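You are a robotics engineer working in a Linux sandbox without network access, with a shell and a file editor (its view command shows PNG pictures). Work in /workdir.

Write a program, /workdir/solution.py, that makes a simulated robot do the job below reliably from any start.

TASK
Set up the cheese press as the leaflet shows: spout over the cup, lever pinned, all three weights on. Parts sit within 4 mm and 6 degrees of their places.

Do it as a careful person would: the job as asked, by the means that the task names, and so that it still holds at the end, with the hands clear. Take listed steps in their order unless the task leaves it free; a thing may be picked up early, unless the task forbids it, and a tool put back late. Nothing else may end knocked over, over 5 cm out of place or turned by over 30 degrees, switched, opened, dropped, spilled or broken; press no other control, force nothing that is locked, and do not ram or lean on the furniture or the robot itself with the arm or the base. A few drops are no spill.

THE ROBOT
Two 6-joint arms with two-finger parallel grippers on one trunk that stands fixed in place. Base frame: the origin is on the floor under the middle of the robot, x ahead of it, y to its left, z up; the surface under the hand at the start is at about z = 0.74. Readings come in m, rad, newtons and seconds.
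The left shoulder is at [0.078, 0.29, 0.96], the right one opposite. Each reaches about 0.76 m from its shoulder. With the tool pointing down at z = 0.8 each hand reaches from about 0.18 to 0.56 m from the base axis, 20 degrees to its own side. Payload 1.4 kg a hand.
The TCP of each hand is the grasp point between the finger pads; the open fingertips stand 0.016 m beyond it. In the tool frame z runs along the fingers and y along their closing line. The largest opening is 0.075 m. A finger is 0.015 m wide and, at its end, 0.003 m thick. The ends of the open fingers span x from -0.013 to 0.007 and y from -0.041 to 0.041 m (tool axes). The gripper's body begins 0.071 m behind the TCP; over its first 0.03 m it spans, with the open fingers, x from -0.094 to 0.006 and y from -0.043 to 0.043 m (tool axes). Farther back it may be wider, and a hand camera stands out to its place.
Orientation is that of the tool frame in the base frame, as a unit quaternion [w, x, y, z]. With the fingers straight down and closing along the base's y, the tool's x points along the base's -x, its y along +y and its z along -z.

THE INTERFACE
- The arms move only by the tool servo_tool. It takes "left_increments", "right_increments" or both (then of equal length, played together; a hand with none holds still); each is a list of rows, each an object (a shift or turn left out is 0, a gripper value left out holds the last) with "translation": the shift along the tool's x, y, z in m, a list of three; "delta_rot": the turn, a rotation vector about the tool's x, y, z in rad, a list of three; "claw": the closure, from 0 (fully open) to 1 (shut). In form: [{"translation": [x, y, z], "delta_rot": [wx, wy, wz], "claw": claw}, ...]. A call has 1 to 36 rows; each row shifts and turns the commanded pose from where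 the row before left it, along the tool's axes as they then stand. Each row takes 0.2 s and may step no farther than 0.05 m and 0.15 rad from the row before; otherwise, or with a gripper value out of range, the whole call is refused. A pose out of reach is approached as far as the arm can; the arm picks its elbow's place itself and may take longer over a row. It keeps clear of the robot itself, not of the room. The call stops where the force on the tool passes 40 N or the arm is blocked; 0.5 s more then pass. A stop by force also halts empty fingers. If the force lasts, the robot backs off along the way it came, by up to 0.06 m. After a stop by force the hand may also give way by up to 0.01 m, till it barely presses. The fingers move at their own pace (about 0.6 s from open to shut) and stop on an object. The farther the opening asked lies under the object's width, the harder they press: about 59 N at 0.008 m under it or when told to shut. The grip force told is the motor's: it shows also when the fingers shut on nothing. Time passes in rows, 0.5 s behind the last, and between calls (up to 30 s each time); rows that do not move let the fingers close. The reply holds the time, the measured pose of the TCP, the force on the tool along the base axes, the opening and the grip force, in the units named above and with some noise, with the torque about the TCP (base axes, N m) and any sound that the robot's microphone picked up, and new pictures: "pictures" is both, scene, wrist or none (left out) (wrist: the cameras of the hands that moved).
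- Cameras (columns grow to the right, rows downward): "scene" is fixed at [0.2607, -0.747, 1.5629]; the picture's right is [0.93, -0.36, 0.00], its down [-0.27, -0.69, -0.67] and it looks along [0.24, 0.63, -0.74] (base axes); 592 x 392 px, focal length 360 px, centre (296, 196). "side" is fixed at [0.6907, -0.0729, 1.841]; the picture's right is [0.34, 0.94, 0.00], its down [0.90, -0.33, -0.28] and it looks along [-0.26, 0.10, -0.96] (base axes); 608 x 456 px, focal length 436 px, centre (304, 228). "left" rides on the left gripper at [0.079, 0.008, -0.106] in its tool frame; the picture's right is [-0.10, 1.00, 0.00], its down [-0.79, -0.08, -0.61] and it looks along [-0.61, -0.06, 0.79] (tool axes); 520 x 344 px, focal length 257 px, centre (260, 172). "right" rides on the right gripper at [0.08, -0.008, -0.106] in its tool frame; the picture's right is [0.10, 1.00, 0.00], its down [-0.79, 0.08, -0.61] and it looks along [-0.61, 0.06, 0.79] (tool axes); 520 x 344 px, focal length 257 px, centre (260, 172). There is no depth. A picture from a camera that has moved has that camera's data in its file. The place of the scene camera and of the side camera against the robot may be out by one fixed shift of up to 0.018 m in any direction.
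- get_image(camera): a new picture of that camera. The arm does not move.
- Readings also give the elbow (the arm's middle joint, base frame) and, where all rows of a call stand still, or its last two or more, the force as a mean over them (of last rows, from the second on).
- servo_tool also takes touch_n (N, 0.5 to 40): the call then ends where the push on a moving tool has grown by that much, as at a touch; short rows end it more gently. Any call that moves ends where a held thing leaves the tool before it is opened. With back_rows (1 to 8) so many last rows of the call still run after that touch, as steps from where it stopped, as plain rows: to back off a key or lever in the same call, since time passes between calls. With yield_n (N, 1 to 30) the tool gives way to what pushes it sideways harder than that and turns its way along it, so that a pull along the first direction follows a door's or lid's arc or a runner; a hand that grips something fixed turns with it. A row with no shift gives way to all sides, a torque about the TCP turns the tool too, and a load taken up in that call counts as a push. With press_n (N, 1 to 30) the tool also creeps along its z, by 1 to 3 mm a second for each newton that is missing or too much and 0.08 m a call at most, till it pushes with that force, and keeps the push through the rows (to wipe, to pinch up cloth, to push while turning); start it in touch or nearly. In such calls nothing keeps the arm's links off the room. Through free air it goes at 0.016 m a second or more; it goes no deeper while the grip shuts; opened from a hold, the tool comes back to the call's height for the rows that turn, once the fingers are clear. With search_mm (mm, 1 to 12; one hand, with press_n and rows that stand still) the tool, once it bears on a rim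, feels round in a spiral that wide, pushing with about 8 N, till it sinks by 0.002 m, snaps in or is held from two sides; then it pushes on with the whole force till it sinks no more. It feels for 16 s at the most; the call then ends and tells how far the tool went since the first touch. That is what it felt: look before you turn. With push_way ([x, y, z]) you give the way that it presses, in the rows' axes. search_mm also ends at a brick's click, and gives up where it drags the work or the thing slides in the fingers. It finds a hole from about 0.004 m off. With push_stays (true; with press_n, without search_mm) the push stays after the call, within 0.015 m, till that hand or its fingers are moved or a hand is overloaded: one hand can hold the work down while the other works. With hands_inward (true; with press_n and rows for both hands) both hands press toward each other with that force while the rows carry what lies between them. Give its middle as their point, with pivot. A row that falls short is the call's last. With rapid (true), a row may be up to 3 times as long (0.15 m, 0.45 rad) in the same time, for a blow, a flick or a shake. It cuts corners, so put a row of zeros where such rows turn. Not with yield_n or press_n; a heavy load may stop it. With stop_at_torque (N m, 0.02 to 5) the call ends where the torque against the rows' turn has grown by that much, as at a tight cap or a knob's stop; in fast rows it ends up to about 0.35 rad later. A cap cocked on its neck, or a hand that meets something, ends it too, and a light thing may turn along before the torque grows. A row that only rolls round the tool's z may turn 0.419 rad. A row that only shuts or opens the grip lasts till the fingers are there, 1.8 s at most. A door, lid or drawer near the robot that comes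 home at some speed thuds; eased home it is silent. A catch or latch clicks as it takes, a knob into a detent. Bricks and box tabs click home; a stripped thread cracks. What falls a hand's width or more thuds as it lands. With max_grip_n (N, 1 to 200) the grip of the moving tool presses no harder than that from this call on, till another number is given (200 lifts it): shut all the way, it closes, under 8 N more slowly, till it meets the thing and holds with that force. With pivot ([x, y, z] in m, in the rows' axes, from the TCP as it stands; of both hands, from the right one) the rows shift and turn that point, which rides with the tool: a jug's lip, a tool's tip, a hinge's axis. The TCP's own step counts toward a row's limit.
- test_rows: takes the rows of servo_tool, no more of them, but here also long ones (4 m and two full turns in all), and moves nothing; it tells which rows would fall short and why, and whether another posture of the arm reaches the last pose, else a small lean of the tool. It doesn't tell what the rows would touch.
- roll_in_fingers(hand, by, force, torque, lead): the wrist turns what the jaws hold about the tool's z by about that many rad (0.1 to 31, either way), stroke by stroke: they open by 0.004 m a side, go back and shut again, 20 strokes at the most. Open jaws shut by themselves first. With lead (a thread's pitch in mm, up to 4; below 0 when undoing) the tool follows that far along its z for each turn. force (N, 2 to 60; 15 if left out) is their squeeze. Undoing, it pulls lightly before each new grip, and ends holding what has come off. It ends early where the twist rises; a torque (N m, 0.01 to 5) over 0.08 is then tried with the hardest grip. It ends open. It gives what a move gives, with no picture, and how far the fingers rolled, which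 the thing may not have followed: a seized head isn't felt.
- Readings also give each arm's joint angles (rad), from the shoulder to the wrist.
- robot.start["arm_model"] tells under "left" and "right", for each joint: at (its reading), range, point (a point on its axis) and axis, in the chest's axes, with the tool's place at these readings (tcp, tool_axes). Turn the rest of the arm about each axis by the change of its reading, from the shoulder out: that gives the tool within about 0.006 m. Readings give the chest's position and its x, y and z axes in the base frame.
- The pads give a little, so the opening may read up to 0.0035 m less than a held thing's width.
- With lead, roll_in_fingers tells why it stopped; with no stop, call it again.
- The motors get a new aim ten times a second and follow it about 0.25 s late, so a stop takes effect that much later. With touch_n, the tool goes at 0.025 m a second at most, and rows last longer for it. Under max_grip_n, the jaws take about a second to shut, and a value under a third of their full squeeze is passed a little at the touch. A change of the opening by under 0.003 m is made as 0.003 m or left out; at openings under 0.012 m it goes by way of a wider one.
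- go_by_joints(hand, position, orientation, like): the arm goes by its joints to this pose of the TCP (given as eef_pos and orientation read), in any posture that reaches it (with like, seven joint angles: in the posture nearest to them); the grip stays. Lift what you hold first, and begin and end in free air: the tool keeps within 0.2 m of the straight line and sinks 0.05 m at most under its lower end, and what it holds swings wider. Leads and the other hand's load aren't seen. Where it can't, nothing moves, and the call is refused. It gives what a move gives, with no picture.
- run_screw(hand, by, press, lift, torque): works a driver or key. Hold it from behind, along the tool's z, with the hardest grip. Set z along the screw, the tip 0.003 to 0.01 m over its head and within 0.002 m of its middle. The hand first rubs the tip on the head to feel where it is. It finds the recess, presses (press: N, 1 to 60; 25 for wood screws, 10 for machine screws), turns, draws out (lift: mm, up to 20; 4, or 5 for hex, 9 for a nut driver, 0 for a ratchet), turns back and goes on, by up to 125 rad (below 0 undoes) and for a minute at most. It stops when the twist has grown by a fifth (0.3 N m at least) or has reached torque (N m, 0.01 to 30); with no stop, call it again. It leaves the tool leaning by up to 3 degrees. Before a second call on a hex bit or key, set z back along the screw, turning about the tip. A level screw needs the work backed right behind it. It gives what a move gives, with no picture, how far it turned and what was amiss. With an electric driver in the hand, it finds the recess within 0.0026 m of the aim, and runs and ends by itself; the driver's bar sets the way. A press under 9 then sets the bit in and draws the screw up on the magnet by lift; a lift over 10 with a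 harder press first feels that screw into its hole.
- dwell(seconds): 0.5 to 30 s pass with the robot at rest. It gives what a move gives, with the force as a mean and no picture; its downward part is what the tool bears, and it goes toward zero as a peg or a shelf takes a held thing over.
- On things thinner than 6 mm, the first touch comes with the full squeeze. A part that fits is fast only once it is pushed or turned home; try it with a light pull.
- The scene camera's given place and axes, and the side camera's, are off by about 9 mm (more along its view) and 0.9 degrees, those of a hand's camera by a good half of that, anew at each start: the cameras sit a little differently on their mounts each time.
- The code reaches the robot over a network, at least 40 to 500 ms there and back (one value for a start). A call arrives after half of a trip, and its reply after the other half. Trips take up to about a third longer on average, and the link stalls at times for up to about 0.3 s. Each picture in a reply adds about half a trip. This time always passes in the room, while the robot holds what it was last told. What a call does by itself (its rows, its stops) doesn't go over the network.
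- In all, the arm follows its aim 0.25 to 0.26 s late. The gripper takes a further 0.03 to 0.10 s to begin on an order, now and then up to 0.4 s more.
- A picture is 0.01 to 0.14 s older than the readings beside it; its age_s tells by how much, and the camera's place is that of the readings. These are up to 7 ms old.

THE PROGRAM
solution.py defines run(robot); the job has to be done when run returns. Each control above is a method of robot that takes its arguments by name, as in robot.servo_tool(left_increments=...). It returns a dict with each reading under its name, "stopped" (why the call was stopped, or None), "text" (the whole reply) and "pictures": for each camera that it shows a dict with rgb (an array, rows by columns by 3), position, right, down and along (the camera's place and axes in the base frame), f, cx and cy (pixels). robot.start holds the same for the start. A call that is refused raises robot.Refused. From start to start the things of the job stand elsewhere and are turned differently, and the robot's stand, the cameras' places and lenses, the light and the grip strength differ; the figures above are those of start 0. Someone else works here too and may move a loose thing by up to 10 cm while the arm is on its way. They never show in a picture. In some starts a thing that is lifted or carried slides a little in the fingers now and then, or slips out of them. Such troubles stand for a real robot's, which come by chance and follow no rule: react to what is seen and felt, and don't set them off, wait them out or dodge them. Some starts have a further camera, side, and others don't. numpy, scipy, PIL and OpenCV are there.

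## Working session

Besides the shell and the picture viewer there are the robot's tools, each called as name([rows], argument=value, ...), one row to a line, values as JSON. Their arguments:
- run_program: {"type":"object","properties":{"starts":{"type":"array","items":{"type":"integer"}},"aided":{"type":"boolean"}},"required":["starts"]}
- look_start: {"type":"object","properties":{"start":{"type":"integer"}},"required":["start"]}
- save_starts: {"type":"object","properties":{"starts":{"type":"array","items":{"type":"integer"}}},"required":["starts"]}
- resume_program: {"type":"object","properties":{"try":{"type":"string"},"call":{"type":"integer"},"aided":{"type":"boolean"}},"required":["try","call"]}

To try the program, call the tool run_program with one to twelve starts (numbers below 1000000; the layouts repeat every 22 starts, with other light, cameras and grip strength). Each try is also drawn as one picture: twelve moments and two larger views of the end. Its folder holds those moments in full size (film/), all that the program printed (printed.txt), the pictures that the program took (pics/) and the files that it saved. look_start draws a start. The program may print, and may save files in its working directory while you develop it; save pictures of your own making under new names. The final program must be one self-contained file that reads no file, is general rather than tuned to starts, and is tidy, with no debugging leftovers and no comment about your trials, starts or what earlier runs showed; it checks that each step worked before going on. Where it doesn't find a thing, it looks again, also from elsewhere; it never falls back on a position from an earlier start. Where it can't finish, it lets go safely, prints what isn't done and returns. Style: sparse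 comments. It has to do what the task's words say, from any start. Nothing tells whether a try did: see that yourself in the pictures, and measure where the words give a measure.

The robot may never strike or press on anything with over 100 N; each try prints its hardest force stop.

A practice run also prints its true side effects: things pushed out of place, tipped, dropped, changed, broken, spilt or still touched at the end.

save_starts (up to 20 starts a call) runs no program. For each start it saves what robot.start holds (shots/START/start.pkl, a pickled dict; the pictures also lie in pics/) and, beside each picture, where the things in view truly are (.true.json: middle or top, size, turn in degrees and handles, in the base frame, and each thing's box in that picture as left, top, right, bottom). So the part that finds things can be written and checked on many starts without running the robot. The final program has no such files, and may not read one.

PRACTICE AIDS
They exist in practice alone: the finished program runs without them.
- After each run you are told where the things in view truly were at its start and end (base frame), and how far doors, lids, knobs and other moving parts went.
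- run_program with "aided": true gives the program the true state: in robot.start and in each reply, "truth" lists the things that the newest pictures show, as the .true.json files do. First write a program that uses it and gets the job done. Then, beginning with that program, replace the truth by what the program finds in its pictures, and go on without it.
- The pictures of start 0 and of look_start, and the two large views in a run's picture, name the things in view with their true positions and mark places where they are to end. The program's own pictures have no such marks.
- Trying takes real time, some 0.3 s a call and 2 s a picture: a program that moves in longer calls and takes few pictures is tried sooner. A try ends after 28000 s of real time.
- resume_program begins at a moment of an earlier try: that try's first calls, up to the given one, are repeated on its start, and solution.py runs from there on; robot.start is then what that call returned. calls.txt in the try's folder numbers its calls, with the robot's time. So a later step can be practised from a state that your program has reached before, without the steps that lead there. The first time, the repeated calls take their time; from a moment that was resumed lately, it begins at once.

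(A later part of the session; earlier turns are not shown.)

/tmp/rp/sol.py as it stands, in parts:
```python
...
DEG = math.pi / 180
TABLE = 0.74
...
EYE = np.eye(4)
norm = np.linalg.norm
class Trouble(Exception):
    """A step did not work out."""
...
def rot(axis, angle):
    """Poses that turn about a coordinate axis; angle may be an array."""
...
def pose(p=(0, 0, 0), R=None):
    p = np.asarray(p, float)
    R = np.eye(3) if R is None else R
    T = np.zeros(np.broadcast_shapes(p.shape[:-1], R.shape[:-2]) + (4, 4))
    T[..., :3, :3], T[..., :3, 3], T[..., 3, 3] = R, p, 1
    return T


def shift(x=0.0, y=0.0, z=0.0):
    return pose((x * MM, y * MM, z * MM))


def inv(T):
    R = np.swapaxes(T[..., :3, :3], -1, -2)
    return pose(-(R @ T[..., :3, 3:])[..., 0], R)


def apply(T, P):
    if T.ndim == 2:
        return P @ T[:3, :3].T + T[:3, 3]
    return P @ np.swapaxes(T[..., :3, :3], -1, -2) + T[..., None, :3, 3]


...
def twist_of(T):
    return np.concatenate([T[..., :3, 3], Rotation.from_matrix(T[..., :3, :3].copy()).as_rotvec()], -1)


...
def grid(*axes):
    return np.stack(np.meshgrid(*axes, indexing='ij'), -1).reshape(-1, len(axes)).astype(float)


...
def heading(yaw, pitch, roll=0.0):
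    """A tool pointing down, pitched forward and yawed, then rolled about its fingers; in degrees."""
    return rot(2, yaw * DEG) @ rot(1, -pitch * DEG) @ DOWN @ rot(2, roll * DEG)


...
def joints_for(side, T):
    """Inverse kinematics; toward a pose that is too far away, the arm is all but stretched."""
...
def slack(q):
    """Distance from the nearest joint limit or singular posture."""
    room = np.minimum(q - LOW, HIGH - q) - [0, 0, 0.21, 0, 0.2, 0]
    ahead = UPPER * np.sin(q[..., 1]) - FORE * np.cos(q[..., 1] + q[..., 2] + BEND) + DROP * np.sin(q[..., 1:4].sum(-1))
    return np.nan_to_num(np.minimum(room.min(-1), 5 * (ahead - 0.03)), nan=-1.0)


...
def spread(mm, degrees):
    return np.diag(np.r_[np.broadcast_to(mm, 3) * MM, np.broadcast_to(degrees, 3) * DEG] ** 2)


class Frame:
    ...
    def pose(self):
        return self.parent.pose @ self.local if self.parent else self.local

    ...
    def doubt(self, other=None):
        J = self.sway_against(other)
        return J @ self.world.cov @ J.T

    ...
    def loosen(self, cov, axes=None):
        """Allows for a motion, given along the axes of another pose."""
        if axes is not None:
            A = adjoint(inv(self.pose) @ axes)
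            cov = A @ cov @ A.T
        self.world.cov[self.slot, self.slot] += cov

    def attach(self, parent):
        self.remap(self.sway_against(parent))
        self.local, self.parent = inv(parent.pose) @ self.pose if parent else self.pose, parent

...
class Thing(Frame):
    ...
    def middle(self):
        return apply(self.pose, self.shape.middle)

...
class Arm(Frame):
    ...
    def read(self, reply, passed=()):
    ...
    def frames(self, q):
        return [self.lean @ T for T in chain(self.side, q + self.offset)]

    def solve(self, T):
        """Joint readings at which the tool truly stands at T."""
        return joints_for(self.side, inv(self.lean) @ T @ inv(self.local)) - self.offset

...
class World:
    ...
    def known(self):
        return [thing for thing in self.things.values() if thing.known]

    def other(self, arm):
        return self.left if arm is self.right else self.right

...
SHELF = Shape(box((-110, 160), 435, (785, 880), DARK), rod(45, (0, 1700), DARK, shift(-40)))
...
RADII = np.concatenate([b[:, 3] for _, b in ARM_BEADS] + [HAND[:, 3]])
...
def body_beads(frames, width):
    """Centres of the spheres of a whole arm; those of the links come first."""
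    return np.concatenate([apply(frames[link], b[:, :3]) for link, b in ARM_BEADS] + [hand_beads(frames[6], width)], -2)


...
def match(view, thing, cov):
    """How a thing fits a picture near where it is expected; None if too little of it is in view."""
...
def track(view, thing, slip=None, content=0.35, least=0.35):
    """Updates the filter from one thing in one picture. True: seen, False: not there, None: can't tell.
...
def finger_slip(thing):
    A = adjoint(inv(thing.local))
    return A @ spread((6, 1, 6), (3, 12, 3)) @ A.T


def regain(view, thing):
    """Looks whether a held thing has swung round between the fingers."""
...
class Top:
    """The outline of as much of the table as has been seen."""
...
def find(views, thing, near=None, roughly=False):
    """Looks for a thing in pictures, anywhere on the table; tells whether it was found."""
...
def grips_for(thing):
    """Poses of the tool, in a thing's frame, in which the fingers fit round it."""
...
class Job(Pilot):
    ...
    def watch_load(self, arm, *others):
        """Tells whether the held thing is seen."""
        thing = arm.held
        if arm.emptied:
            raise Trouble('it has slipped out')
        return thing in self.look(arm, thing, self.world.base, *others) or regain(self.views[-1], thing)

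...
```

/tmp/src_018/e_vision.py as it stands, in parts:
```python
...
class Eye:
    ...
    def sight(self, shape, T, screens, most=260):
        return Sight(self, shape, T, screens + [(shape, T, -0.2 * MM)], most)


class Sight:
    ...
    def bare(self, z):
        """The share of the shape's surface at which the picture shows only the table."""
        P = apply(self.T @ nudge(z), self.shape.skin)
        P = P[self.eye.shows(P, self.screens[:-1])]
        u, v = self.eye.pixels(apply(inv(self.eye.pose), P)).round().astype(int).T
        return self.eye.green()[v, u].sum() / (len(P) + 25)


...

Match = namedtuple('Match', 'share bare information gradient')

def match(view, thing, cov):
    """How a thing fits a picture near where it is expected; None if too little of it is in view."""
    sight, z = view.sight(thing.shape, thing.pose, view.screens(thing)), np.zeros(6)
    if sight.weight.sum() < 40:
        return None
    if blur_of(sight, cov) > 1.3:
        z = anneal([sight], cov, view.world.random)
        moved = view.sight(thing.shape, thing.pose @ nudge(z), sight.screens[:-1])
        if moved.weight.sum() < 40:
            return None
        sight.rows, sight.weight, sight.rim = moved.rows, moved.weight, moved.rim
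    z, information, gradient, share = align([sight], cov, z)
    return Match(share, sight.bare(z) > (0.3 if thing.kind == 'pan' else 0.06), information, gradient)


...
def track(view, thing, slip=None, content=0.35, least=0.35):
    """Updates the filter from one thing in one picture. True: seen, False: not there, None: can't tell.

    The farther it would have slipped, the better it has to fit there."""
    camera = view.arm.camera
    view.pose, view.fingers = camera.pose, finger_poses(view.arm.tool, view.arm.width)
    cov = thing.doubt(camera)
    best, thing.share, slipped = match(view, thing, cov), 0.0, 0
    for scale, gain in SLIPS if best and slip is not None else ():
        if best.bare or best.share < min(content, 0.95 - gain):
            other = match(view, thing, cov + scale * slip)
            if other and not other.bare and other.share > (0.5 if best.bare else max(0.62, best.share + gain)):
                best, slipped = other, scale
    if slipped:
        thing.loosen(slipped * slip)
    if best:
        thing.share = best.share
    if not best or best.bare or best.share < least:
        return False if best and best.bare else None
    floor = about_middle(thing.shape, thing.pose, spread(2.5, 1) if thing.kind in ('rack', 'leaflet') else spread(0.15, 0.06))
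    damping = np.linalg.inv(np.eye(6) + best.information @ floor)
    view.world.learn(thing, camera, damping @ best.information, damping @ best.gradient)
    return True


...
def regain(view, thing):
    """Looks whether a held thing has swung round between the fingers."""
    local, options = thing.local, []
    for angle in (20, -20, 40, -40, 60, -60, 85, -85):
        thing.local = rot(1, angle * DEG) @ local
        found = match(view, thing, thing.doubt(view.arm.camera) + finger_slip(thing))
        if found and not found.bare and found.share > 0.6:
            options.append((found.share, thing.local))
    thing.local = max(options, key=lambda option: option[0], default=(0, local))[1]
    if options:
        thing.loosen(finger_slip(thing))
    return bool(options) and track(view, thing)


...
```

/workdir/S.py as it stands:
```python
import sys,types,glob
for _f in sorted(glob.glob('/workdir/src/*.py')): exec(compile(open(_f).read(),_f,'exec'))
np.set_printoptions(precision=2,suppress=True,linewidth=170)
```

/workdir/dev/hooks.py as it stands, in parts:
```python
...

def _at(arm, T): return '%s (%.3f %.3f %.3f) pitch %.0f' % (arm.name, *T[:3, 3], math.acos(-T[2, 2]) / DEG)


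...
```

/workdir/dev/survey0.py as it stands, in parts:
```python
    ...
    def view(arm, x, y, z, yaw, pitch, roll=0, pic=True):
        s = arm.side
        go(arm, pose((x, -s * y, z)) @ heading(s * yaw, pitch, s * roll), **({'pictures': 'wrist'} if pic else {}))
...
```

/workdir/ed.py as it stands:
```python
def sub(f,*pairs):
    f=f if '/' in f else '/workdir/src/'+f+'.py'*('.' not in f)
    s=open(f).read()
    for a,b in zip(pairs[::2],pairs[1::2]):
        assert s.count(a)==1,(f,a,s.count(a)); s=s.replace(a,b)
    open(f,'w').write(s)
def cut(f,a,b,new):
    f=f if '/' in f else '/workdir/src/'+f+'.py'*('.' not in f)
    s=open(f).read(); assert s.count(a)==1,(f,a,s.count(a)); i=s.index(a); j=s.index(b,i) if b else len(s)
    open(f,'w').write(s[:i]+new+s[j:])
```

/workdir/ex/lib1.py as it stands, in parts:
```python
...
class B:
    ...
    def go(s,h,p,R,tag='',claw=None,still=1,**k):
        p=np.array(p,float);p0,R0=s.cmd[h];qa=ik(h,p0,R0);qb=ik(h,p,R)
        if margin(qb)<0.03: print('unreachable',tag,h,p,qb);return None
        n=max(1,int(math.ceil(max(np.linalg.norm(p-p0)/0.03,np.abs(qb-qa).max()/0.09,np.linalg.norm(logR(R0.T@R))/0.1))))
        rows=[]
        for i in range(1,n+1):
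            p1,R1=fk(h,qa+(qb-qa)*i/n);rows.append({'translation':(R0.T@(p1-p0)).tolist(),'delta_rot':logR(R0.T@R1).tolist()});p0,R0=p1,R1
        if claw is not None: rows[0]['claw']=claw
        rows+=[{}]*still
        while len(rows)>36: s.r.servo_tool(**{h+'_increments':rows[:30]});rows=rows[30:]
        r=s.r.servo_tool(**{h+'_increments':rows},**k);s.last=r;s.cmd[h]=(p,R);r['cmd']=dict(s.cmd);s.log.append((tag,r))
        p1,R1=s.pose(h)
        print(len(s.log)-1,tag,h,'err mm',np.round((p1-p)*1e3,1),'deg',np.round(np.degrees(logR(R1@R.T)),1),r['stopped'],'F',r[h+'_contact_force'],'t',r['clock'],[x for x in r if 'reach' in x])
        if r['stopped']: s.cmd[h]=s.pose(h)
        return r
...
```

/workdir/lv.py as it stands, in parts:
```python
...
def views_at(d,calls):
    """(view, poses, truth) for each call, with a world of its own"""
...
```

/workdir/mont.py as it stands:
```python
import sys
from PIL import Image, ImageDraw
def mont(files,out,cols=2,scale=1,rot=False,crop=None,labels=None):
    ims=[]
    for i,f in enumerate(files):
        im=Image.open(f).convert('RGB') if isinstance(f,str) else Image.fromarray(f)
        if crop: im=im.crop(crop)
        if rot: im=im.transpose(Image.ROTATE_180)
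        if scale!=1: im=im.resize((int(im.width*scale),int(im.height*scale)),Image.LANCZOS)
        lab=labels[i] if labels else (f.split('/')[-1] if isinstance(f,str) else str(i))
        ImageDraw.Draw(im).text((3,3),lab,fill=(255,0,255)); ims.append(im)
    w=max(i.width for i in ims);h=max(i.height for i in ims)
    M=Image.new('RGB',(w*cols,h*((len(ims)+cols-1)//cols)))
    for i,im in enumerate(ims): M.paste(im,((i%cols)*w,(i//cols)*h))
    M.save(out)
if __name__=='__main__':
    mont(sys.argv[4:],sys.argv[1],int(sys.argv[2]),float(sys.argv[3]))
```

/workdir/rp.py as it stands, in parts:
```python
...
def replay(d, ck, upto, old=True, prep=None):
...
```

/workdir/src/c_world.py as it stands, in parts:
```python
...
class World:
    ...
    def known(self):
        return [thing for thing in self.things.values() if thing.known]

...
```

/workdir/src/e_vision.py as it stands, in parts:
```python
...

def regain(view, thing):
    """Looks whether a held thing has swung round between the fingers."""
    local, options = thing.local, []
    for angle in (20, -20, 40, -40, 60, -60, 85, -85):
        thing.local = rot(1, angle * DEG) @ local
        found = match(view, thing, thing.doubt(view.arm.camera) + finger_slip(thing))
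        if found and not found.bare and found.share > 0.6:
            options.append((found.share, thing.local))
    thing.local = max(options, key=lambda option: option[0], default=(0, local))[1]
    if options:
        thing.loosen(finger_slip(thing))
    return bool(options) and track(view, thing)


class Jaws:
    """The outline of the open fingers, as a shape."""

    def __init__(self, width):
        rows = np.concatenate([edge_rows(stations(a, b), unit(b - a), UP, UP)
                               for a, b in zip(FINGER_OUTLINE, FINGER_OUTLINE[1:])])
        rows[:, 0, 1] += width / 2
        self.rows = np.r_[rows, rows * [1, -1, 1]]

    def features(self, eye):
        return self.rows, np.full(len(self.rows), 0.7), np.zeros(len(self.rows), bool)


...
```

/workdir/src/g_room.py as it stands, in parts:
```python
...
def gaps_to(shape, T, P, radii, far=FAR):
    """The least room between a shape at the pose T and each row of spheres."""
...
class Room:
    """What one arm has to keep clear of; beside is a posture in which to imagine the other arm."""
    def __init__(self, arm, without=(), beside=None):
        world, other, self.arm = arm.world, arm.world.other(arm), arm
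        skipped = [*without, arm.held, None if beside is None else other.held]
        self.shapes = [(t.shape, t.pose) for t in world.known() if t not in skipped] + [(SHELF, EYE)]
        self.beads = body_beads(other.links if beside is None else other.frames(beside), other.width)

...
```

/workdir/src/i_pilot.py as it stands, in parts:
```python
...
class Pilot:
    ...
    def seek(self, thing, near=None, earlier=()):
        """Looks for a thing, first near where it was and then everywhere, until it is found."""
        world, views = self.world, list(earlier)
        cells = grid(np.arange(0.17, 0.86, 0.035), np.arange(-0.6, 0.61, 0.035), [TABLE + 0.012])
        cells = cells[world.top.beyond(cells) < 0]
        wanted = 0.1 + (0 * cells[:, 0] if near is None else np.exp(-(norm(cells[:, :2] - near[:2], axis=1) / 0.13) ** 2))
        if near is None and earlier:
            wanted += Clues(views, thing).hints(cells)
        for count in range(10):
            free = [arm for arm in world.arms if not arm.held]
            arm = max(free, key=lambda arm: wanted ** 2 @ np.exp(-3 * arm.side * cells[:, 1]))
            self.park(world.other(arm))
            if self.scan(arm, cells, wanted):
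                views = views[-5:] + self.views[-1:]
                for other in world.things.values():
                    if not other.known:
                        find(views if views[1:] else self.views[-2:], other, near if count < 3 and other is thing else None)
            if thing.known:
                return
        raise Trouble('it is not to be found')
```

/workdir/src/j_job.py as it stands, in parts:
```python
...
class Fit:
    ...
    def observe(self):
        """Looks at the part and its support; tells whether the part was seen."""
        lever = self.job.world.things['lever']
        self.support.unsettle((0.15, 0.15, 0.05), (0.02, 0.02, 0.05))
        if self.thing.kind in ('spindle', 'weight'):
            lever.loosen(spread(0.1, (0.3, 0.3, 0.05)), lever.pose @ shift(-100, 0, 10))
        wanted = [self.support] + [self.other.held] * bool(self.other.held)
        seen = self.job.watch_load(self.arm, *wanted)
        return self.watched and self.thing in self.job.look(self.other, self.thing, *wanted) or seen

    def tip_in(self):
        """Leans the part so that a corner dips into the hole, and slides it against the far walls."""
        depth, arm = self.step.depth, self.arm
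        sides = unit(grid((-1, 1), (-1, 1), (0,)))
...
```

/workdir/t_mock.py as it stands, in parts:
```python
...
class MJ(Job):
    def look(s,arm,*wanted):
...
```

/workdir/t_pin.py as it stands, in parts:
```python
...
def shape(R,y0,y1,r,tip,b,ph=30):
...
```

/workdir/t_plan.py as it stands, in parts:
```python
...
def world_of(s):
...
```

```bash
cd /workdir; export OMP_NUM_THREADS=1 OPENBLAS_NUM_THREADS=1; python - <<'E'
from ed import *
sub('e_vision', "Match = namedtuple('Match', 'share bare information gradient')", "Match = namedtuple('Match', 'share absent information gradient')")
sub('e_vision', '''    return Match(share, sight.bare(z) > (0.3 if thing.kind == 'pan' else 0.06), information, gradient)''',
'''    absent = sight.bare(z) > (0.3 if thing.kind == 'pan' else 0.06) or share < 0.12 and sight.weight.sum() > 120
    return Match(share, absent, information, gradient)''')
s=open('src/e_vision.py').read().replace('best.bare','best.absent').replace('other.bare','other.absent').replace('found.bare','found.absent'); open('src/e_vision.py','w').write(s)
sub('c_world', '''        return [thing for thing in self.things.values() if thing.known]''', '''        return [thing for thing in self.things.values() if thing.known and (self.base.known or not thing.fitted)]''')
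sub('g_room', '''        self.shapes = [(t.shape, t.pose) for t in world.known() if t not in skipped] + [(SHELF, EYE)]''',
'''        things = [t for t in world.things.values() if (t.known or t is world.base) and t not in skipped]
        self.shapes = [(t.shape, t.pose) for t in things] + [(SHELF, EYE)]''')
sub('j_job', '''        seen = self.job.watch_load(self.arm, *wanted)
        return self.watched and self.thing in self.job.look(self.other, self.thing, *wanted) or seen
''', '''        seen = self.job.watch_load(self.arm, *wanted)
        seen = self.watched and self.thing in self.job.look(self.other, self.thing, *wanted) or seen
        if not self.job.world.base.known:
            raise Trouble('the base has moved')
        return seen
''')
E
grep -n "bare" src/*.py; cat lv.py | head -50; cat t_mock.py; cat t_drop.py
```

```text
src/e_vision.py:93:    def bare(self, z):
src/e_vision.py:250:    absent = sight.bare(z) > (0.3 if thing.kind == 'pan' else 0.06) or share < 0.12 and sight.weight.sum() > 120
"""lv.py RUN_startS call[,call..] [b] [crop=x0,y0,x1,y1]: pictures of a dev run with the estimated edges"""
from S import *
import pickle
from mont import mont
def records(d):
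    f=open(f'/workdir/runs/{d}/log.pkl','rb')
    while True:
        try: yield pickle.load(f)
        except Exception: return
def picture(p): return {**p,'rgb':cv2.imdecode(p['rgb'],1) if p['rgb'].ndim<3 else p['rgb']}
def draw(p,st,name,scale=2,beads=False,dots=True):
    im=cv2.resize(p['rgb'],None,fx=scale,fy=scale,interpolation=cv2.INTER_CUBIC)
    e=Eye.__new__(Eye); e.f,e.centre,e.size=p['f'],np.array([p['cx'],p['cy']])-.5,np.array(p['rgb'].shape[1::-1])
    if st and dots:
        k=int(name=='right'); e.pose=st['cam']; e.beads=st['beads'][1-k][-len(RADII):]
        things={n:(SHAPES[n.split()[0]],T) for n,T in st['things'].items()}
        for n,(sh,T) in things.items():
            s=e.sight(sh,T,[(a,b,3e-4) for m,(a,b) in things.items() if m!=n],500)
            if len(s.rows):
                for (u,v),r in zip((s.project(np.zeros(6))[0]+.5)*scale-.5,s.rim): cv2.circle(im,(int(u*16),int(v*16)),13,(0,255,255) if r else (255,0,255),-1,cv2.LINE_AA,4)
        if beads:
            C=apply(inv(e.pose),e.beads)
            for c,(u,v),r in zip(C,e.pixels(C)*scale,RADII):
                if c[2]>.04: cv2.circle(im,(int(u),int(v)),int(scale*e.f*r/c[2]),(255,255,0),1)
    return np.ascontiguousarray(im[::-1,::-1])
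def shots(d,calls):
    out={}
    for r in records(d):
        if r[0] in calls:
            if r[1]=='get_image': out[r[0]]=[r[2]['camera'],picture(r[3]['pictures'][r[2]['camera']]),None]
            elif r[1]=='look' and r[0] in out: out[r[0]][2]=r[3]
    return out
def views_at(d,calls):
    """(view, poses, truth) for each call, with a world of its own"""
    out=[];width={};start=None
    for r in records(d):
        if r[1]=='start': start=r[3] if r[3].get('pictures') and len(r[3]['pictures'])>2 else next(records('009_start0'))[3]
        if r[1]=='servo_tool': width={n:r[3][n+'_width'] for n in ('left','right')}
        if r[0] in calls and r[1]=='get_image': p=picture(r[3]['pictures'][r[2]['camera']]); tr=r[3].get('truth')
        if r[0] in calls and r[1]=='look':
            w=World(start); st=r[3]; k=int(r[2]=='right'); a=w.arms[k]; a.lens=p['f'],np.array([p['cx'],p['cy']])-.5,a.lens[2]
            v=View(w,a,p); v.pose=st['cam']; v.beads=st['beads'][1-k][-len(RADII):]; v.fingers=finger_poses(st['tools'][k],width[r[2]]); v.call=r[0]
            for n,T in st['things'].items(): w.things[n].local=T; w.things[n].known=True
            out.append((v,w,tr))
    return out
if __name__=='__main__':
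    calls=[int(c) for c in sys.argv[2].split(',')]; opt=sys.argv[3:]
    crop=next((eval(o[5:]) for o in opt if o.startswith('crop=')),None); scale=next((float(o[2:]) for o in opt if o.startswith('s=')),1.5)
    ims=[]
    for n,(name,p,st) in shots(sys.argv[1],calls).items():
"""t_mock.py L...: the whole job on a kinematic stand-in, without vision; prints troubles"""
from t_plan import *
import S as M, traceback
V=os.environ.get('V')
class Mock:
    class Refused(Exception): pass
    def __init__(s,job): s.job=job; s.clock=0; s.cmd={a:chain(a.side,a.q)[6] for a in job.world.arms}; s.width={a:.075 for a in job.world.arms}; s.q={a:a.q for a in job.world.arms}
    def servo_tool(s,max_grip_n=None,**k):
        r={'stopped':None}
        assert len({len(v) for v in k.values()})==1
        for a in s.cmd:
            for row in k.get(a.name+'_increments',[]):
                t=np.r_[row.get('translation',[0]*3),row.get('delta_rot',[0]*3)]
                if norm(t[:3])>.05 or norm(t[3:])>.15: raise s.Refused('step %s'%t)
                s.cmd[a]=s.cmd[a]@nudge(t); q=joints_for(a.side,s.cmd[a])
                if not ((q>LOW)&(q<HIGH)).all(): r['reach']=1; break
                q=q-a.load(chain(a.side,q))/STIFFNESS; s.q[a]=q-np.clip(q-s.q[a],-FRICTION,FRICTION)
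                f=getattr(s.job,'fit',None)
                if f and f.arm is a:
                    T=a.frames(s.q[a])[6]@a.local; gap=-(apply(inv(s.job.seat(f.step))@T,f.marks)-f.step.marks).mean(0)@f.step.way if a.held else 0
                    if -.02<gap<0 and norm((T@f.thing.local)[:3,3]-s.job.seat(f.step)[:3,3])<.02: s.q[a]=a.solve(pose(gap*f.way)@T)
                if 'claw' in row: s.width[a]=.075*(1-row['claw']) or s.job.expect
            T=chain(a.side,s.q[a])[6]; x,y,z,w=Rotation.from_matrix(T[:3,:3]).as_quat()
            r.update({a.name+'_joint angles':np.insert(s.q[a],2,0),a.name+'_eef_pos':T[:3,3],a.name+'_orientation':[w,x,y,z],a.name+'_width':s.width[a]})
        s.clock+=.2*len(next(iter(k.values())))+.9
        return r
class MJ(Job):
    def look(s,arm,*wanted):
        for t in wanted: t.share=.9
        s.robot.clock+=.3; return list(wanted)
    def take(s,arm,thing,berth,*a):
        s.expect=berth.width; s.say('take',thing,arm); return super().take(arm,thing,berth,*a)
    def recover(s,thing,e): s.out.append('TROUBLE %s: %s @%s'%(thing.name,e,'<'.join(f.name for f in traceback.extract_tb(e.__traceback__)[:0:-1][:4]))); super().recover(thing,e)
    def put_down(s,arm,thing,*a): s.say('down',thing,arm); return super().put_down(arm,thing,*a)
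    def seek(s,thing,*a): s.out.append('SEEK '+thing.name); thing.known=True
    def look_over(s,things,*a): return things
    def set_free(s,arm,berth,parent=None):
        t=arm.held; f=getattr(s,'fit',None); g=f and f.thing is t and f.gap
        T=t.pose; super().set_free(arm,berth,parent)
        if g and abs(g)<.004: t.local=inv(t.parent.pose)@pose(g*f.way)@T
    def say(s,what,thing,arm):
        if V: s.out.append('%s %s %s %.0f'%(what,thing.name[:3],arm.name[0],s.robot.clock))
    def mount(s,step,aside=False):
        if aside: s.out.append('ASIDE '+step.name)
        return super().mount(step,aside)
_run=Fit.run
def _r(s):
    s.job.fit=s
    try: return _run(s)
    finally: s.job.fit=None
Fit.run=_r
_mv=Fit.move
Fit.move=lambda s,gap,offset=EYE,push=0.,sideways=np.zeros(3): _mv(s,gap,offset,push*1e-3,sideways*1e-3)
def mock(s):
    w=world_of(s); j=MJ.__new__(MJ); j.robot=type('R',(),{'start':tl.start(s)}); MJ.__init__(j,j.robot); j.world=w; j.out=[]
    for a in w.arms: a.command=a.reading=chain(a.side,a.q)[6]; a.width=.075
    j.robot=Mock(j); return j
if __name__=='__main__':
  for s in map(int,sys.argv[1:]):
    t0=time.process_time(); j=mock(s)
    for t in j.world.things.values():
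        if not t.known and t.name!='rack': j.out.append('unknown '+t.name)
    try: j.assemble(); j.finish()
    except Trouble as e: j.out.append('STOP %s'%e)
    except Exception: j.out.append(traceback.format_exc()[-900:])
    o=[x for i,x in enumerate(j.out) if x not in j.out[:i]]
    print('L%d %.0fs cpu %.0f left %s | '%(s,j.robot.clock,time.process_time()-t0,[st.name for st in STEPS if not j.world.things[st.name].fitted][:1])+' | '.join(o),flush=True)
"""t_drop.py seed n kinds..: mounts parts from random resting poses in the mock"""
from t_mock import *
seed,n=int(sys.argv[1]),int(sys.argv[2]); rnd=np.random.default_rng(seed)
for name in sys.argv[3:]:
  for i in range(n):
    L=int(rnd.choice([l for l in range(22) if l not in (13,16,18)])); j=mock(L); w=j.world
    for st in STEPS:
        t=w.things[st.name]
        if st.name==name: break
        t.reset(st.at,spread(.1,.1),w.things[st.support]); t.fitted=True
    rests=resting_poses(t.shape); k=rnd.integers(len(rests))
    if os.environ.get('FALLEN'): k=rnd.choice(np.flatnonzero(rests[:,2,2]<.9))
    while True:
        T=pose((rnd.uniform(.26,.68),rnd.uniform(-.5,.5),TABLE))@rot(2,rnd.uniform(0,7))@rests[k]; P=apply(T,t.shape.probes)
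        if clearances(t,P)>.004 and P[:,0].min()>.21 and apply(inv(w.base.pose),T[:3,3])[1]<.06: break
    t.reset(T,spread(.5,.1)); t0=time.process_time(); M_V=True
    import t_mock; t_mock.V=1
    try: ok=j.mount(st)
    except Exception: ok=False; j.out.append(traceback.format_exc()[-600:])
    o=[x for i,x in enumerate(j.out) if x not in j.out[:i]]
    print('ok  ' if ok else 'FAIL',name,'L%d'%L,'at %.2f %.2f up %s'%(*apply(T,t.shape.middle)[:2],T[2,:3].round(1)),'yaw %.0f'%(math.atan2(T[1,2],T[0,2])/DEG),'cpu %.0f'%(time.process_time()-t0),' | '.join(o)[:170],flush=True)
```

```bash
cd /workdir; export OMP_NUM_THREADS=1 OPENBLAS_NUM_THREADS=1; cat > t_x.py <<'E'
from lv import *
import sys,re
for d in ('018_start132','018_start139','018_start141'):
    L=open(f'runs/{d}/log.txt').read().split('\n')
    calls=[int(l.split()[0]) for l in L if ' look ' in l and 'bas:' in l]
    calls=calls[len(calls)//5::len(calls)//5]+calls[-1:]
    fitted={}
    for l in L:
        if 'DONE' in l: fitted[l.split('DONE ')[1].strip()]=int(l.split()[0])
    for v,w,tr in views_at(d,calls):
        T=w.base.pose.copy(); w.base.known=False; w.top=Top([v]); w.top.sides[:,2]-=.2
        for n,c in fitted.items(): w.things[n].fitted=c<v.call
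        r=find([v],w.base,apply(T,w.base.shape.middle))
        print(d,v.call,sum(t.fitted for t in w.things.values()),r,w.base.debug,twist_of(inv(T)@w.base.pose).round(3) if r else '', 'dist %.2f'%norm(v.pose[:3,3]-T[:3,3]))
E
python t_x.py
```

```text
018_start132 89 1 False [(0.47, 0.37)]  dist 0.23
018_start132 169 4 False [(0.17, 0.27)]  dist 0.21
018_start132 291 8 False [(0.16, 0.2)]  dist 0.36
018_start132 379 9 True [(0.98, 0.62)] [-0. -0. -0.  0.  0.  0.] dist 0.34
018_start132 464 11 False [(0.61, 0.3)]  dist 0.44
018_start132 498 13 False [(0.62, 0.34)]  dist 0.54
018_start139 91 2 False [(0.46, 0.39)]  dist 0.30
018_start139 191 5 False [(-0.11, 0.18)]  dist 0.36
018_start139 302 8 False [(0.41, 0.34)]  dist 0.36
018_start139 386 8 False [(0.42, 0.27)]  dist 0.35
018_start139 516 13 False [(0.25, 0.26)]  dist 0.32
018_start141 150 2 False [(0.31, 0.25)]  dist 0.24
018_start141 244 5 False [(0.25, 0.31)]  dist 0.42
018_start141 341 8 False [(0.53, 0.51)]  dist 0.38
018_start141 439 8 False [(0.68, 0.51)]  dist 0.33
018_start141 533 8 False [(0.46, 0.22)]  dist 0.32
```

```bash
cd /workdir; export OMP_NUM_THREADS=1 OPENBLAS_NUM_THREADS=1; python - <<'E'
from ed import *
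sub('c_world', ''' if thing.known and (self.base.known or not thing.fitted)]''', ''' if thing.known]''')
cut('e_vision', 'def regain(view, thing):', 'class Jaws:', '''def regain(view, thing):
    """Looks whether a held thing has swung round between the fingers, or the base has been shifted with all it bears."""
    local, options = thing.local, []
    if thing.holder:
        starts, slip = rot(1, np.array([20, -20, 40, -40, 60, -60, 85, -85]) * DEG) @ local, finger_slip(thing)
    else:
        x, y, yaw = grid(np.arange(-0.1, 0.11, 0.04), np.arange(-0.1, 0.11, 0.04), (-0.35, 0, 0.35)).T
        starts, slip = local @ pose(np.c_[x, y, 0 * x]) @ rot(2, yaw), spread((15, 15, 0.2), (0.1, 0.1, 7))
    for thing.local in starts:
        found = match(view, thing, thing.doubt(view.arm.camera) + slip)
        if found and not found.absent and found.share > 0.6:
            options.append((found.share, thing.local))
    thing.local = max(options, key=lambda option: option[0], default=(0, local))[1]
    if options:
        thing.loosen(slip)
    return bool(options) and track(view, thing)


''')
sub('i_pilot', '''                    if not other.known:
                        find(views if views[1:] else self.views[-2:], other, near if count < 3 and other is thing else None)
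''', '''                    if other is world.base and not other.known:
                        other.known = bool(regain(views[-1], other))
                    if not other.known:
                        find(views if views[1:] else self.views[-2:], other, near if count < 3 and other is thing else None)
''')
E
cat S.py; cat > t_x.py <<'E'
from lv import *
import sys,re,time
rnd=np.random.default_rng(0)
for d in ('018_start132','018_start139'):
    L=open(f'runs/{d}/log.txt').read().split('\n')
    calls=[int(l.split()[0]) for l in L if ' look ' in l and 'bas:' in l]
    calls=calls[len(calls)//5::len(calls)//5]+calls[-1:]
    fitted={}
    for l in L:
        if 'DONE' in l: fitted[l.split('DONE ')[1].strip()]=int(l.split()[0])
    for v,w,tr in views_at(d,calls):
        T=w.base.pose.copy(); w.base.known=False
        a=v.arm; a.tool=v.pose@inv(a.camera.local); w.cov*=1e-3; a.refresh=lambda:None
        for n,c in fitted.items():
            if c<v.call: w.things[n].attach(w.base)
        w.base.local=T@shift(*rnd.uniform(-70,70,2))@rot(2,rnd.uniform(-.4,.4)); t0=time.time()
        r=regain(v,w.base)
        print(d,v.call,r,w.base.share,(twist_of(inv(T)@w.base.pose)*1e3).round(1) if r else '', 'dist %.2f'%norm(v.pose[:3,3]-T[:3,3]),time.time()-t0)
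E
python t_x.py
```

```text
import sys,types,glob
for _f in sorted(glob.glob('/workdir/src/*.py')): exec(compile(open(_f).read(),_f,'exec'))
np.set_printoptions(precision=2,suppress=True,linewidth=170)
018_start132 89 True 0.6803400728916282 [ 0.  -0.1  0.  -0.  -0.5  0.9] dist 0.23 7.822068214416504
018_start132 169 True 0.7443740271456232 [ 0.1  0.1 -0.  -0.2 -0.5 -0.9] dist 0.21 4.624074220657349
018_start132 291 True 0.3749800588010136 [-3.9 -6.3  0.  -0.1  0.  55.8] dist 0.36 3.368809938430786
018_start132 379 False 0.20188660088319707  dist 0.34 7.1210551261901855
018_start132 464 True 0.7958652682589298 [-0.3 -0.3  0.   0.3 -0.4 -7.7] dist 0.44 4.064900875091553
018_start132 498 True 0.825215222819755 [ 0.2 -0.   0.   0.1  0.1 -1.2] dist 0.54 5.370905876159668
018_start139 91 True 0.9280563330653191 [-0.1 -0.3  0.  -0.1  0.  -1.7] dist 0.30 4.618612766265869
018_start139 191 True 0.837533181026404 [-0.1  0.3  0.  -0.2  0.1 -0.1] dist 0.36 4.895974159240723
018_start139 302 True 0.40837785615500055 [ 1.2 -0.1 -0.   0.1  0.1  0.5] dist 0.36 5.501304626464844
018_start139 386 True 0.7888081694996099 [181.   -0.2  -0.   -0.3  -0.3   4.1] dist 0.35 5.416127681732178
018_start139 516 True 0.6623646334707176 [ 0.3 -0.   0.  -0.1  0.1 -0.8] dist 0.32 6.782062530517578
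```

```bash
cd /workdir; export OMP_NUM_THREADS=1 OPENBLAS_NUM_THREADS=1; python - <<'E'
from ed import *
sub('e_vision', "    return bool(options) and track(view, thing)", "    return bool(options and track(view, thing, least=0.5))")
sub('i_pilot', "other.known = bool(regain(views[-1], other))", "other.known = regain(views[-1], other)")
E
sed -n 50,80p lv.py; grep -n "plunger" runs/018_start148/log.txt | cut -c1-200 | head -20; cat t_plan.py; sed -n '/^SHAPES/,/^}/p' src/b_shapes.py
```

```text
    for n,(name,p,st) in shots(sys.argv[1],calls).items():
        im=draw(p,st,name,scale,'b' in opt,'raw' not in opt)
        if crop: im=np.ascontiguousarray(im[int(crop[1]*scale):int(crop[3]*scale),int(crop[0]*scale):int(crop[2]*scale)])
        cv2.putText(im,f'{n} {name}',(5,18),0,.6,(255,255,0),2); ims.append(im)
    cols=next((int(o[2:]) for o in opt if o.startswith('c=')),min(2,len(ims)))
    ims+=[0*ims[0]]*(-len(ims)%cols)
    cv2.imwrite('/workdir/v/lv.png',np.vstack([np.hstack(ims[i:i+cols]) for i in range(0,len(ims),cols)])[...,::-1])
def checkpoint(path):
    import S as M
    class U(pickle.Unpickler):
        def persistent_load(s,i): return getattr(M,i[1:]) if i[0]=='c' else SHAPES[i[1:]] if i[0]=='s' else None
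    j=U(open(glob.glob('/workdir/runs/'+path)[0],'rb')).load()[1]
    for a in j.world.arms: a.__dict__.setdefault('drag',np.zeros(6)); a.__dict__.setdefault('barred',[])
    return j
49:  43  121.0   find plunger True [ 640.7 -228.8  780. ] tilt 0 (0.7 -4.8 -0.0) 1.27/0.76 
387: 292  628.2 STEP plunger
388: 292  628.2   plan plunger: relay cost 2.2 right (0.640 -0.230 0.794) pitch 45 
390: 293  637.7   TAKE plunger right
392: 295  643.9   MISLAID plunger
394: 295  643.9   TROUBLE plunger: it has moved
395: 295  643.9   SEEK plunger
398: 297  651.9   find plunger True [ 671.  -199.9  750.9] tilt 89 (2.0 -4.9 -0.1) 1.32/0.79 0.20/0.19 
400: 297  651.9   TROUBLE plunger: no way to grip it
401: 297  651.9   SEEK plunger
404: 299  655.9   find plunger True [ 670.  -200.3  750.9] tilt 89 (1.0 -5.3 -0.1) 1.30/0.78 0.49/0.23 
406: 299  655.9   TROUBLE plunger: no way to grip it
407: 299  655.9   SEEK plunger
410: 301  665.3   find plunger True [ 670.2 -200.   750.9] tilt 89 (1.2 -5.0 -0.1) 1.38/0.83 0.58/0.27 
412: 301  665.3   TROUBLE plunger: no way to grip it
413: 301  665.3   SEEK plunger
416: 303  670.1   find plunger True [ 670.3 -199.9  750.9] tilt 89 (1.3 -4.9 -0.1) 1.34/0.83 0.58/0.27 
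418: 303  670.1   TROUBLE plunger: no way to grip it
419: 303  670.1   SEEK plunger
422: 305  674.3   find plunger True [ 669.8 -200.4  750.9] tilt 89 (0.8 -5.4 -0.1) 1.18/0.74 0.40/0.37 
from dv import *
import tl,sys,os
ALL=os.environ.get('ALL')
def world_of(s):
    w=World(tl.start(s));tp=true_poses(tl.truth(s))
    for k,(T,tilt) in tp.items():
        if tilt and k=='post': c=apply(T,SHAPES[k].middle); T=pose(c)@rot(2,math.pi)@rot(1,92*DEG)@pose(-SHAPES[k].middle)
        elif tilt:
            rests=resting_poses(SHAPES[k]);r=rests[np.argmin(np.abs(rests[:,2,2]))];c=apply(T,SHAPES[k].middle)
            T=pose((c[0],c[1],TABLE))@rot(2,np.arctan2(T[1,2],T[0,2])-np.arctan2(r[1,2],r[0,2]))@r;T[:2,3]-=apply(T,SHAPES[k].middle)[:2]-c[:2]
        if k in w.things: w.things[k].reset(T,spread(.5,.1));w.things[k].known=True
    b=w.base.pose;l=w.things['leaflet'];l.reset(pose((b[0,3]+.245,b[1,3],TABLE))@rot(2,-HALF),spread(1,1));l.known=True
    r=w.things['rack']; r.reset(pose((1.5,0,TABLE)),spread(1,1)); r.known=True
    class Tp:
        def beyond(s,P): return np.maximum(np.abs(P[...,1])-.62,.2-P[...,0])
    w.top=Tp()
    for a in w.arms: a.q=a.home;a.refresh()
    return w
def desc(arm,T):
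    q=arm.solve(T);return '%s%.0f'%(arm.name[0].upper(),np.arccos(-T[2,2])/DEG)
if __name__=='__main__':
  for s in map(int,sys.argv[1:]):
    w=world_of(s);j=Job.__new__(Job);j.world=w;out=[f'L{s} base {w.base.pose[:2,3]}']
    for st in STEPS:
        t=w.things[st.name];t0=time.time();txt='';bad=False
        if not t.known: out.append(st.name+' unknown');t.known=True;t.reset(j.seat(st),spread(.1,.1));continue
        for k in range(6):
            seat=j.seat(st);carry=-(seat[:3,:3]@st.way)*(st.depth+HOVER)
            try: m=plan(t,seat,carry,.045*UP,[w.left] if t.kind=="pin" else w.arms)
            except Trouble as e: txt+=' FAIL';bad=True;break
            a=m.arm
            def put(a,T,wd): a.q=a.solve(T);a.width=wd;a.refresh();a.q=a.solve(T);a.refresh()
            if not t.holder:
                txt+=' %s(%.1f)'%(desc(a,t.pose@m.first.grip),m.cost);put(a,t.pose@m.first.grip,m.first.width);t.reset(inv(m.first.held),spread(.1,.1),a);a.held=t;txt+='~'*int(turn_of(inv(m.first.held)@m.first.grip)/.2)
            elif m.kind=='relay':
                txt+=' RELAY';t.reset(m.at@m.berth.grip@t.local,spread(.1,.1));a.held=None
            elif m.kind=='handover':
                txt+=' HAND';b=w.other(a);put(b,m.at@m.second.grip,m.second.width);t.reset(inv(m.second.grip),spread(.1,.1),b);a.held=None;b.held=t
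            else:
                txt+='>%s(%.1f)'%(desc(a,seat@m.berth.grip),m.cost);break
        for a in w.arms: a.held=None;a.q=a.home;a.width=.075;a.refresh()
        t.reset(j.seat(st),spread(.1,.1))
        if ALL or bad or txt.count('(')>2 or m.cost>3 or txt.count('HAND')>(st.name in('bar','lever')) or '~' in txt: out.append(st.name[:3]+txt)
    print(' | '.join(out))
SHAPES = make_shapes()
SHAPES['pin'].upright = shift(z=9)
SHAPES['leaflet'].halo = np.random.default_rng(0).uniform((-0.22, -0.03, 0.001), (0.22, -0.004, 0.002), (300, 3))
```

```bash
cd /workdir; export OMP_NUM_THREADS=1 OPENBLAS_NUM_THREADS=1; cat > t_x.py <<'E'
import rp, numpy as np
def prep(g): pass
g,j=rp.replay('018_start148',292,297,True,prep)
globals().update({k:v for k,v in g.items() if not k.startswith('__')})
np.set_printoptions(precision=3,suppress=True,linewidth=200)
w=j.world; t=w.things['plunger']; print(t.pose, t.known)
for n,x in w.things.items():
    if norm(x.middle[:2]-t.middle[:2])<.3: print(n,x.middle, 'yaw %.0f'%(math.atan2(x.pose[1,0],x.pose[0,0])/DEG))
arm=w.right; grips=grips_for(t); room=Room(arm,[t],w.left.home)
G=t.turns[:,None]@grips.poses
Q=arm.solve(t.pose@G); s=slack(Q); print('grips',G.shape,'reachable',(s>0.05).sum(),(s>0).sum())
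for a,b in zip(*np.nonzero(s>0)):
    T=t.pose@G[a,b]; P=body_beads(arm.frames(Q[a,b]),grips.widths[b]+.012)
    gaps={('table'):(P[:,2]-RADII).min()-TABLE}
    for x in w.known():
        if x is not t:
            gp=gaps_to(x.shape,x.pose,P,RADII)
            if gp<.02: gaps[x.name]=gp
    if gaps['table']>-.008: print('slack %.2f lifted %.2f'%(s[a,b],slack(arm.solve(shift(z=45)@T))),'pitch %.0f'%(math.acos(-T[2,2])/DEG),T[:3,3],'w',grips.widths[b],{k:round(float(v),4) for k,v in gaps.items()})
E
python t_x.py; grep -n "plunger" -A3 src/b_shapes.py | head -30
```

```text
replay ends before 298 servo_tool
[[-0.016  0.709  0.705  0.643]
 [-0.016 -0.705  0.709 -0.228]
 [ 1.     0.     0.023  0.75 ]
 [ 0.     0.     0.     1.   ]] False
base [ 0.615 -0.003  0.844] yaw -97
leaflet [ 0.889 -0.009  0.874] yaw -83
bar [ 0.646 -0.008  0.889] yaw -97
mold [ 0.647 -0.008  0.822] yaw 83
pan [ 0.628 -0.006  0.797] yaw -97
follower [ 0.646 -0.008  0.846] yaw 157
lever [ 0.584 -0.396  0.75 ] yaw -90
rack [ 0.682 -0.371  0.753] yaw -90
post [ 0.635 -0.096  0.856] yaw 83
cup [0.535 0.008 0.763] yaw 53
weight 2 [ 0.452 -0.205  0.748] yaw -170
weight 3 [ 0.408 -0.287  0.748] yaw 37
plunger [ 0.671 -0.2    0.751] yaw -135
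spindle [ 0.431 -0.075  0.77 ] yaw -23
grips (2, 206, 4, 4) reachable 70 80
slack 0.41 lifted 0.39 pitch 46 [ 0.681 -0.19   0.75 ] w 0.034 {'table': -0.0056, 'base': 0.0117, 'lever': -0.0132, 'rack': 0.0187}
slack 0.35 lifted 0.33 pitch 46 [ 0.686 -0.185  0.75 ] w 0.034 {'table': -0.0055, 'base': 0.0077, 'bar': 0.0187, 'lever': -0.013}
slack 0.28 lifted 0.26 pitch 46 [ 0.69  -0.181  0.75 ] w 0.034 {'table': -0.0053, 'base': 0.0034, 'bar': 0.014, 'lever': -0.0129}
slack 0.65 lifted 0.64 pitch 46 [ 0.659 -0.212  0.749] w 0.02 {'table': -0.0063, 'lever': -0.0108, 'rack': 0.0119}
slack 0.68 lifted 0.66 pitch 46 [ 0.657 -0.214  0.754] w 0.02 {'table': -0.0014, 'lever': -0.0082, 'rack': 0.0093}
slack 0.02 lifted -0.04 pitch 31 [ 0.658 -0.213  0.755] w 0.02 {'table': -0.0016, 'rack': 0.0168}
234:        'plunger': Shape(box(10, 10, (0, 44), RED), box(11, 17, (44, 53.7), RED), *fork(0, 53.7, 80, RED)),
235-        'lever': Shape(box(163, 7, (0, 20), RED).minus(
236-            rod(4.4, 7, at=shift(-146, 0, 10) @ ALONG_Y), rod(4.5, (0, 20), at=shift(145)))),
237-        'pin': Shape(Block(hexagon, BRASS), rod(3.9, (-9, 33), BRASS, ALONG_Y, (0, 1.5))),
```

```bash
cd /workdir; export OMP_NUM_THREADS=1 OPENBLAS_NUM_THREADS=1; cat > t_x.py <<'E'
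from t_plan import *
np.set_printoptions(precision=3,suppress=True,linewidth=200)
w=world_of(13); t=w.things['plunger']
for n,x in w.things.items(): print(n,x.middle, 'yaw %.0f'%(math.atan2(x.pose[1,0],x.pose[0,0])/DEG))
arm=w.right
for z in (.75,.78,.80,.82):
  o=[]
  for p in (30,45,55,65,75,85,95):
    r=np.arange(.4,.85,.001); Q=joints_for(1,pose(np.c_[.06+r,-.3+0*r,z+0*r])@heading(0,p)); 
    o.append('%d: %.3f/%.3f'%(p,r[slack(Q)>.05].max(),r[Q[:,2]>.27].max()))
  print(z,o)
E
python t_x.py; ls shots/13/pics
```

```text
base [ 0.605 -0.01   0.844] yaw -90
leaflet [ 0.959 -0.01   0.872] yaw -90
bar [ 0.53  -0.306  0.749] yaw -90
mold [0.718 0.38  0.769] yaw 125
pan [0.492 0.368 0.75 ] yaw 158
follower [ 0.413 -0.177  0.757] yaw -150
lever [ 0.585 -0.369  0.75 ] yaw -92
rack [1.5   0.    0.752] yaw 0
post [ 0.686 -0.452  0.831] yaw 61
cup [0.573 0.202 0.757] yaw -26
weight 1 [ 0.447 -0.5    0.747] yaw -146
weight 2 [ 0.396 -0.364  0.747] yaw -84
weight 3 [0.435 0.114 0.747] yaw -35
plunger [ 0.77  -0.028  0.78 ] yaw 29
spindle [ 0.756 -0.223  0.78 ] yaw 85
pin [ 0.422 -0.035  0.749] yaw 99
0.75 ['30: 0.613/0.849', '45: 0.670/0.849', '55: 0.702/0.849', '65: 0.726/0.849', '75: 0.741/0.849', '85: 0.746/0.849', '95: 0.739/0.849']
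0.78 ['30: 0.611/0.849', '45: 0.670/0.849', '55: 0.703/0.849', '65: 0.729/0.849', '75: 0.747/0.849', '85: 0.754/0.849', '95: 0.750/0.849']
0.8 ['30: 0.609/0.849', '45: 0.669/0.849', '55: 0.703/0.849', '65: 0.730/0.849', '75: 0.749/0.849', '85: 0.758/0.849', '95: 0.756/0.849']
0.82 ['30: 0.605/0.849', '45: 0.667/0.849', '55: 0.702/0.849', '65: 0.731/0.849', '75: 0.751/0.849', '85: 0.761/0.849', '95: 0.761/0.849']
000_left.json
000_left.png
000_left.true.json
000_right.json
000_right.png
000_right.true.json
000_scene.json
000_scene.png
000_scene.true.json
000_side.json
000_side.png
000_side.true.json
```

View /workdir/shots/13/pics/000_scene.png

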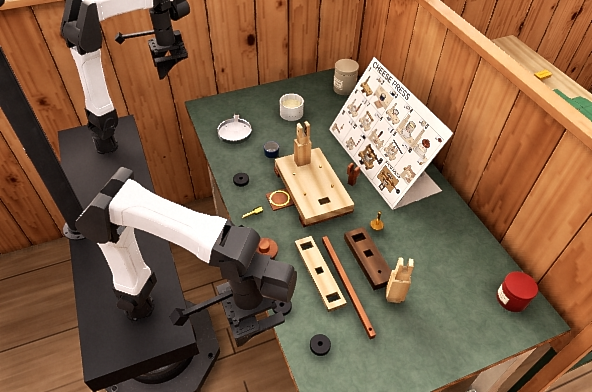

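```bash
cd /workdir; export OMP_NUM_THREADS=1 OPENBLAS_NUM_THREADS=1; (FALLEN=1 python t_drop.py 1 12 plunger spindle cup post pin > /tmp/d1.txt &  FALLEN=1 python t_drop.py 2 10 mold pan follower bar lever > /tmp/d2.txt; wait); cat /tmp/d1.txt /tmp/d2.txt | grep -c ok; cat /tmp/d1.txt /tmp/d2.txt | grep FAIL | cut -c1-220
```

```text
105
FAIL plunger L1 at 0.67 -0.49 up [ 0.  -1.   0.2] yaw -58 cpu 2 TROUBLE plunger: no way to grip it @advance | SEEK plunger
FAIL plunger L4 at 0.61 -0.37 up [-1.  0.  0.] yaw -31 cpu 2 TROUBLE plunger: no way to grip it @advance | SEEK plunger
FAIL plunger L19 at 0.31 0.18 up [-1.  0.  0.] yaw 9 cpu 3 TROUBLE plunger: no way to grip it @advance | SEEK plunger
FAIL pan L5 at 0.30 0.23 up [-0.9  0.5  0. ] yaw -14 cpu 32 take pan r 0 | take pan l 25 | TROUBLE pan: no free way @travel<park<advance
FAIL follower L12 at 0.59 -0.14 up [-0.1 -0.7 -0.7] yaw -11 cpu 1 TROUBLE follower: no way to grip it @advance | SEEK follower
```

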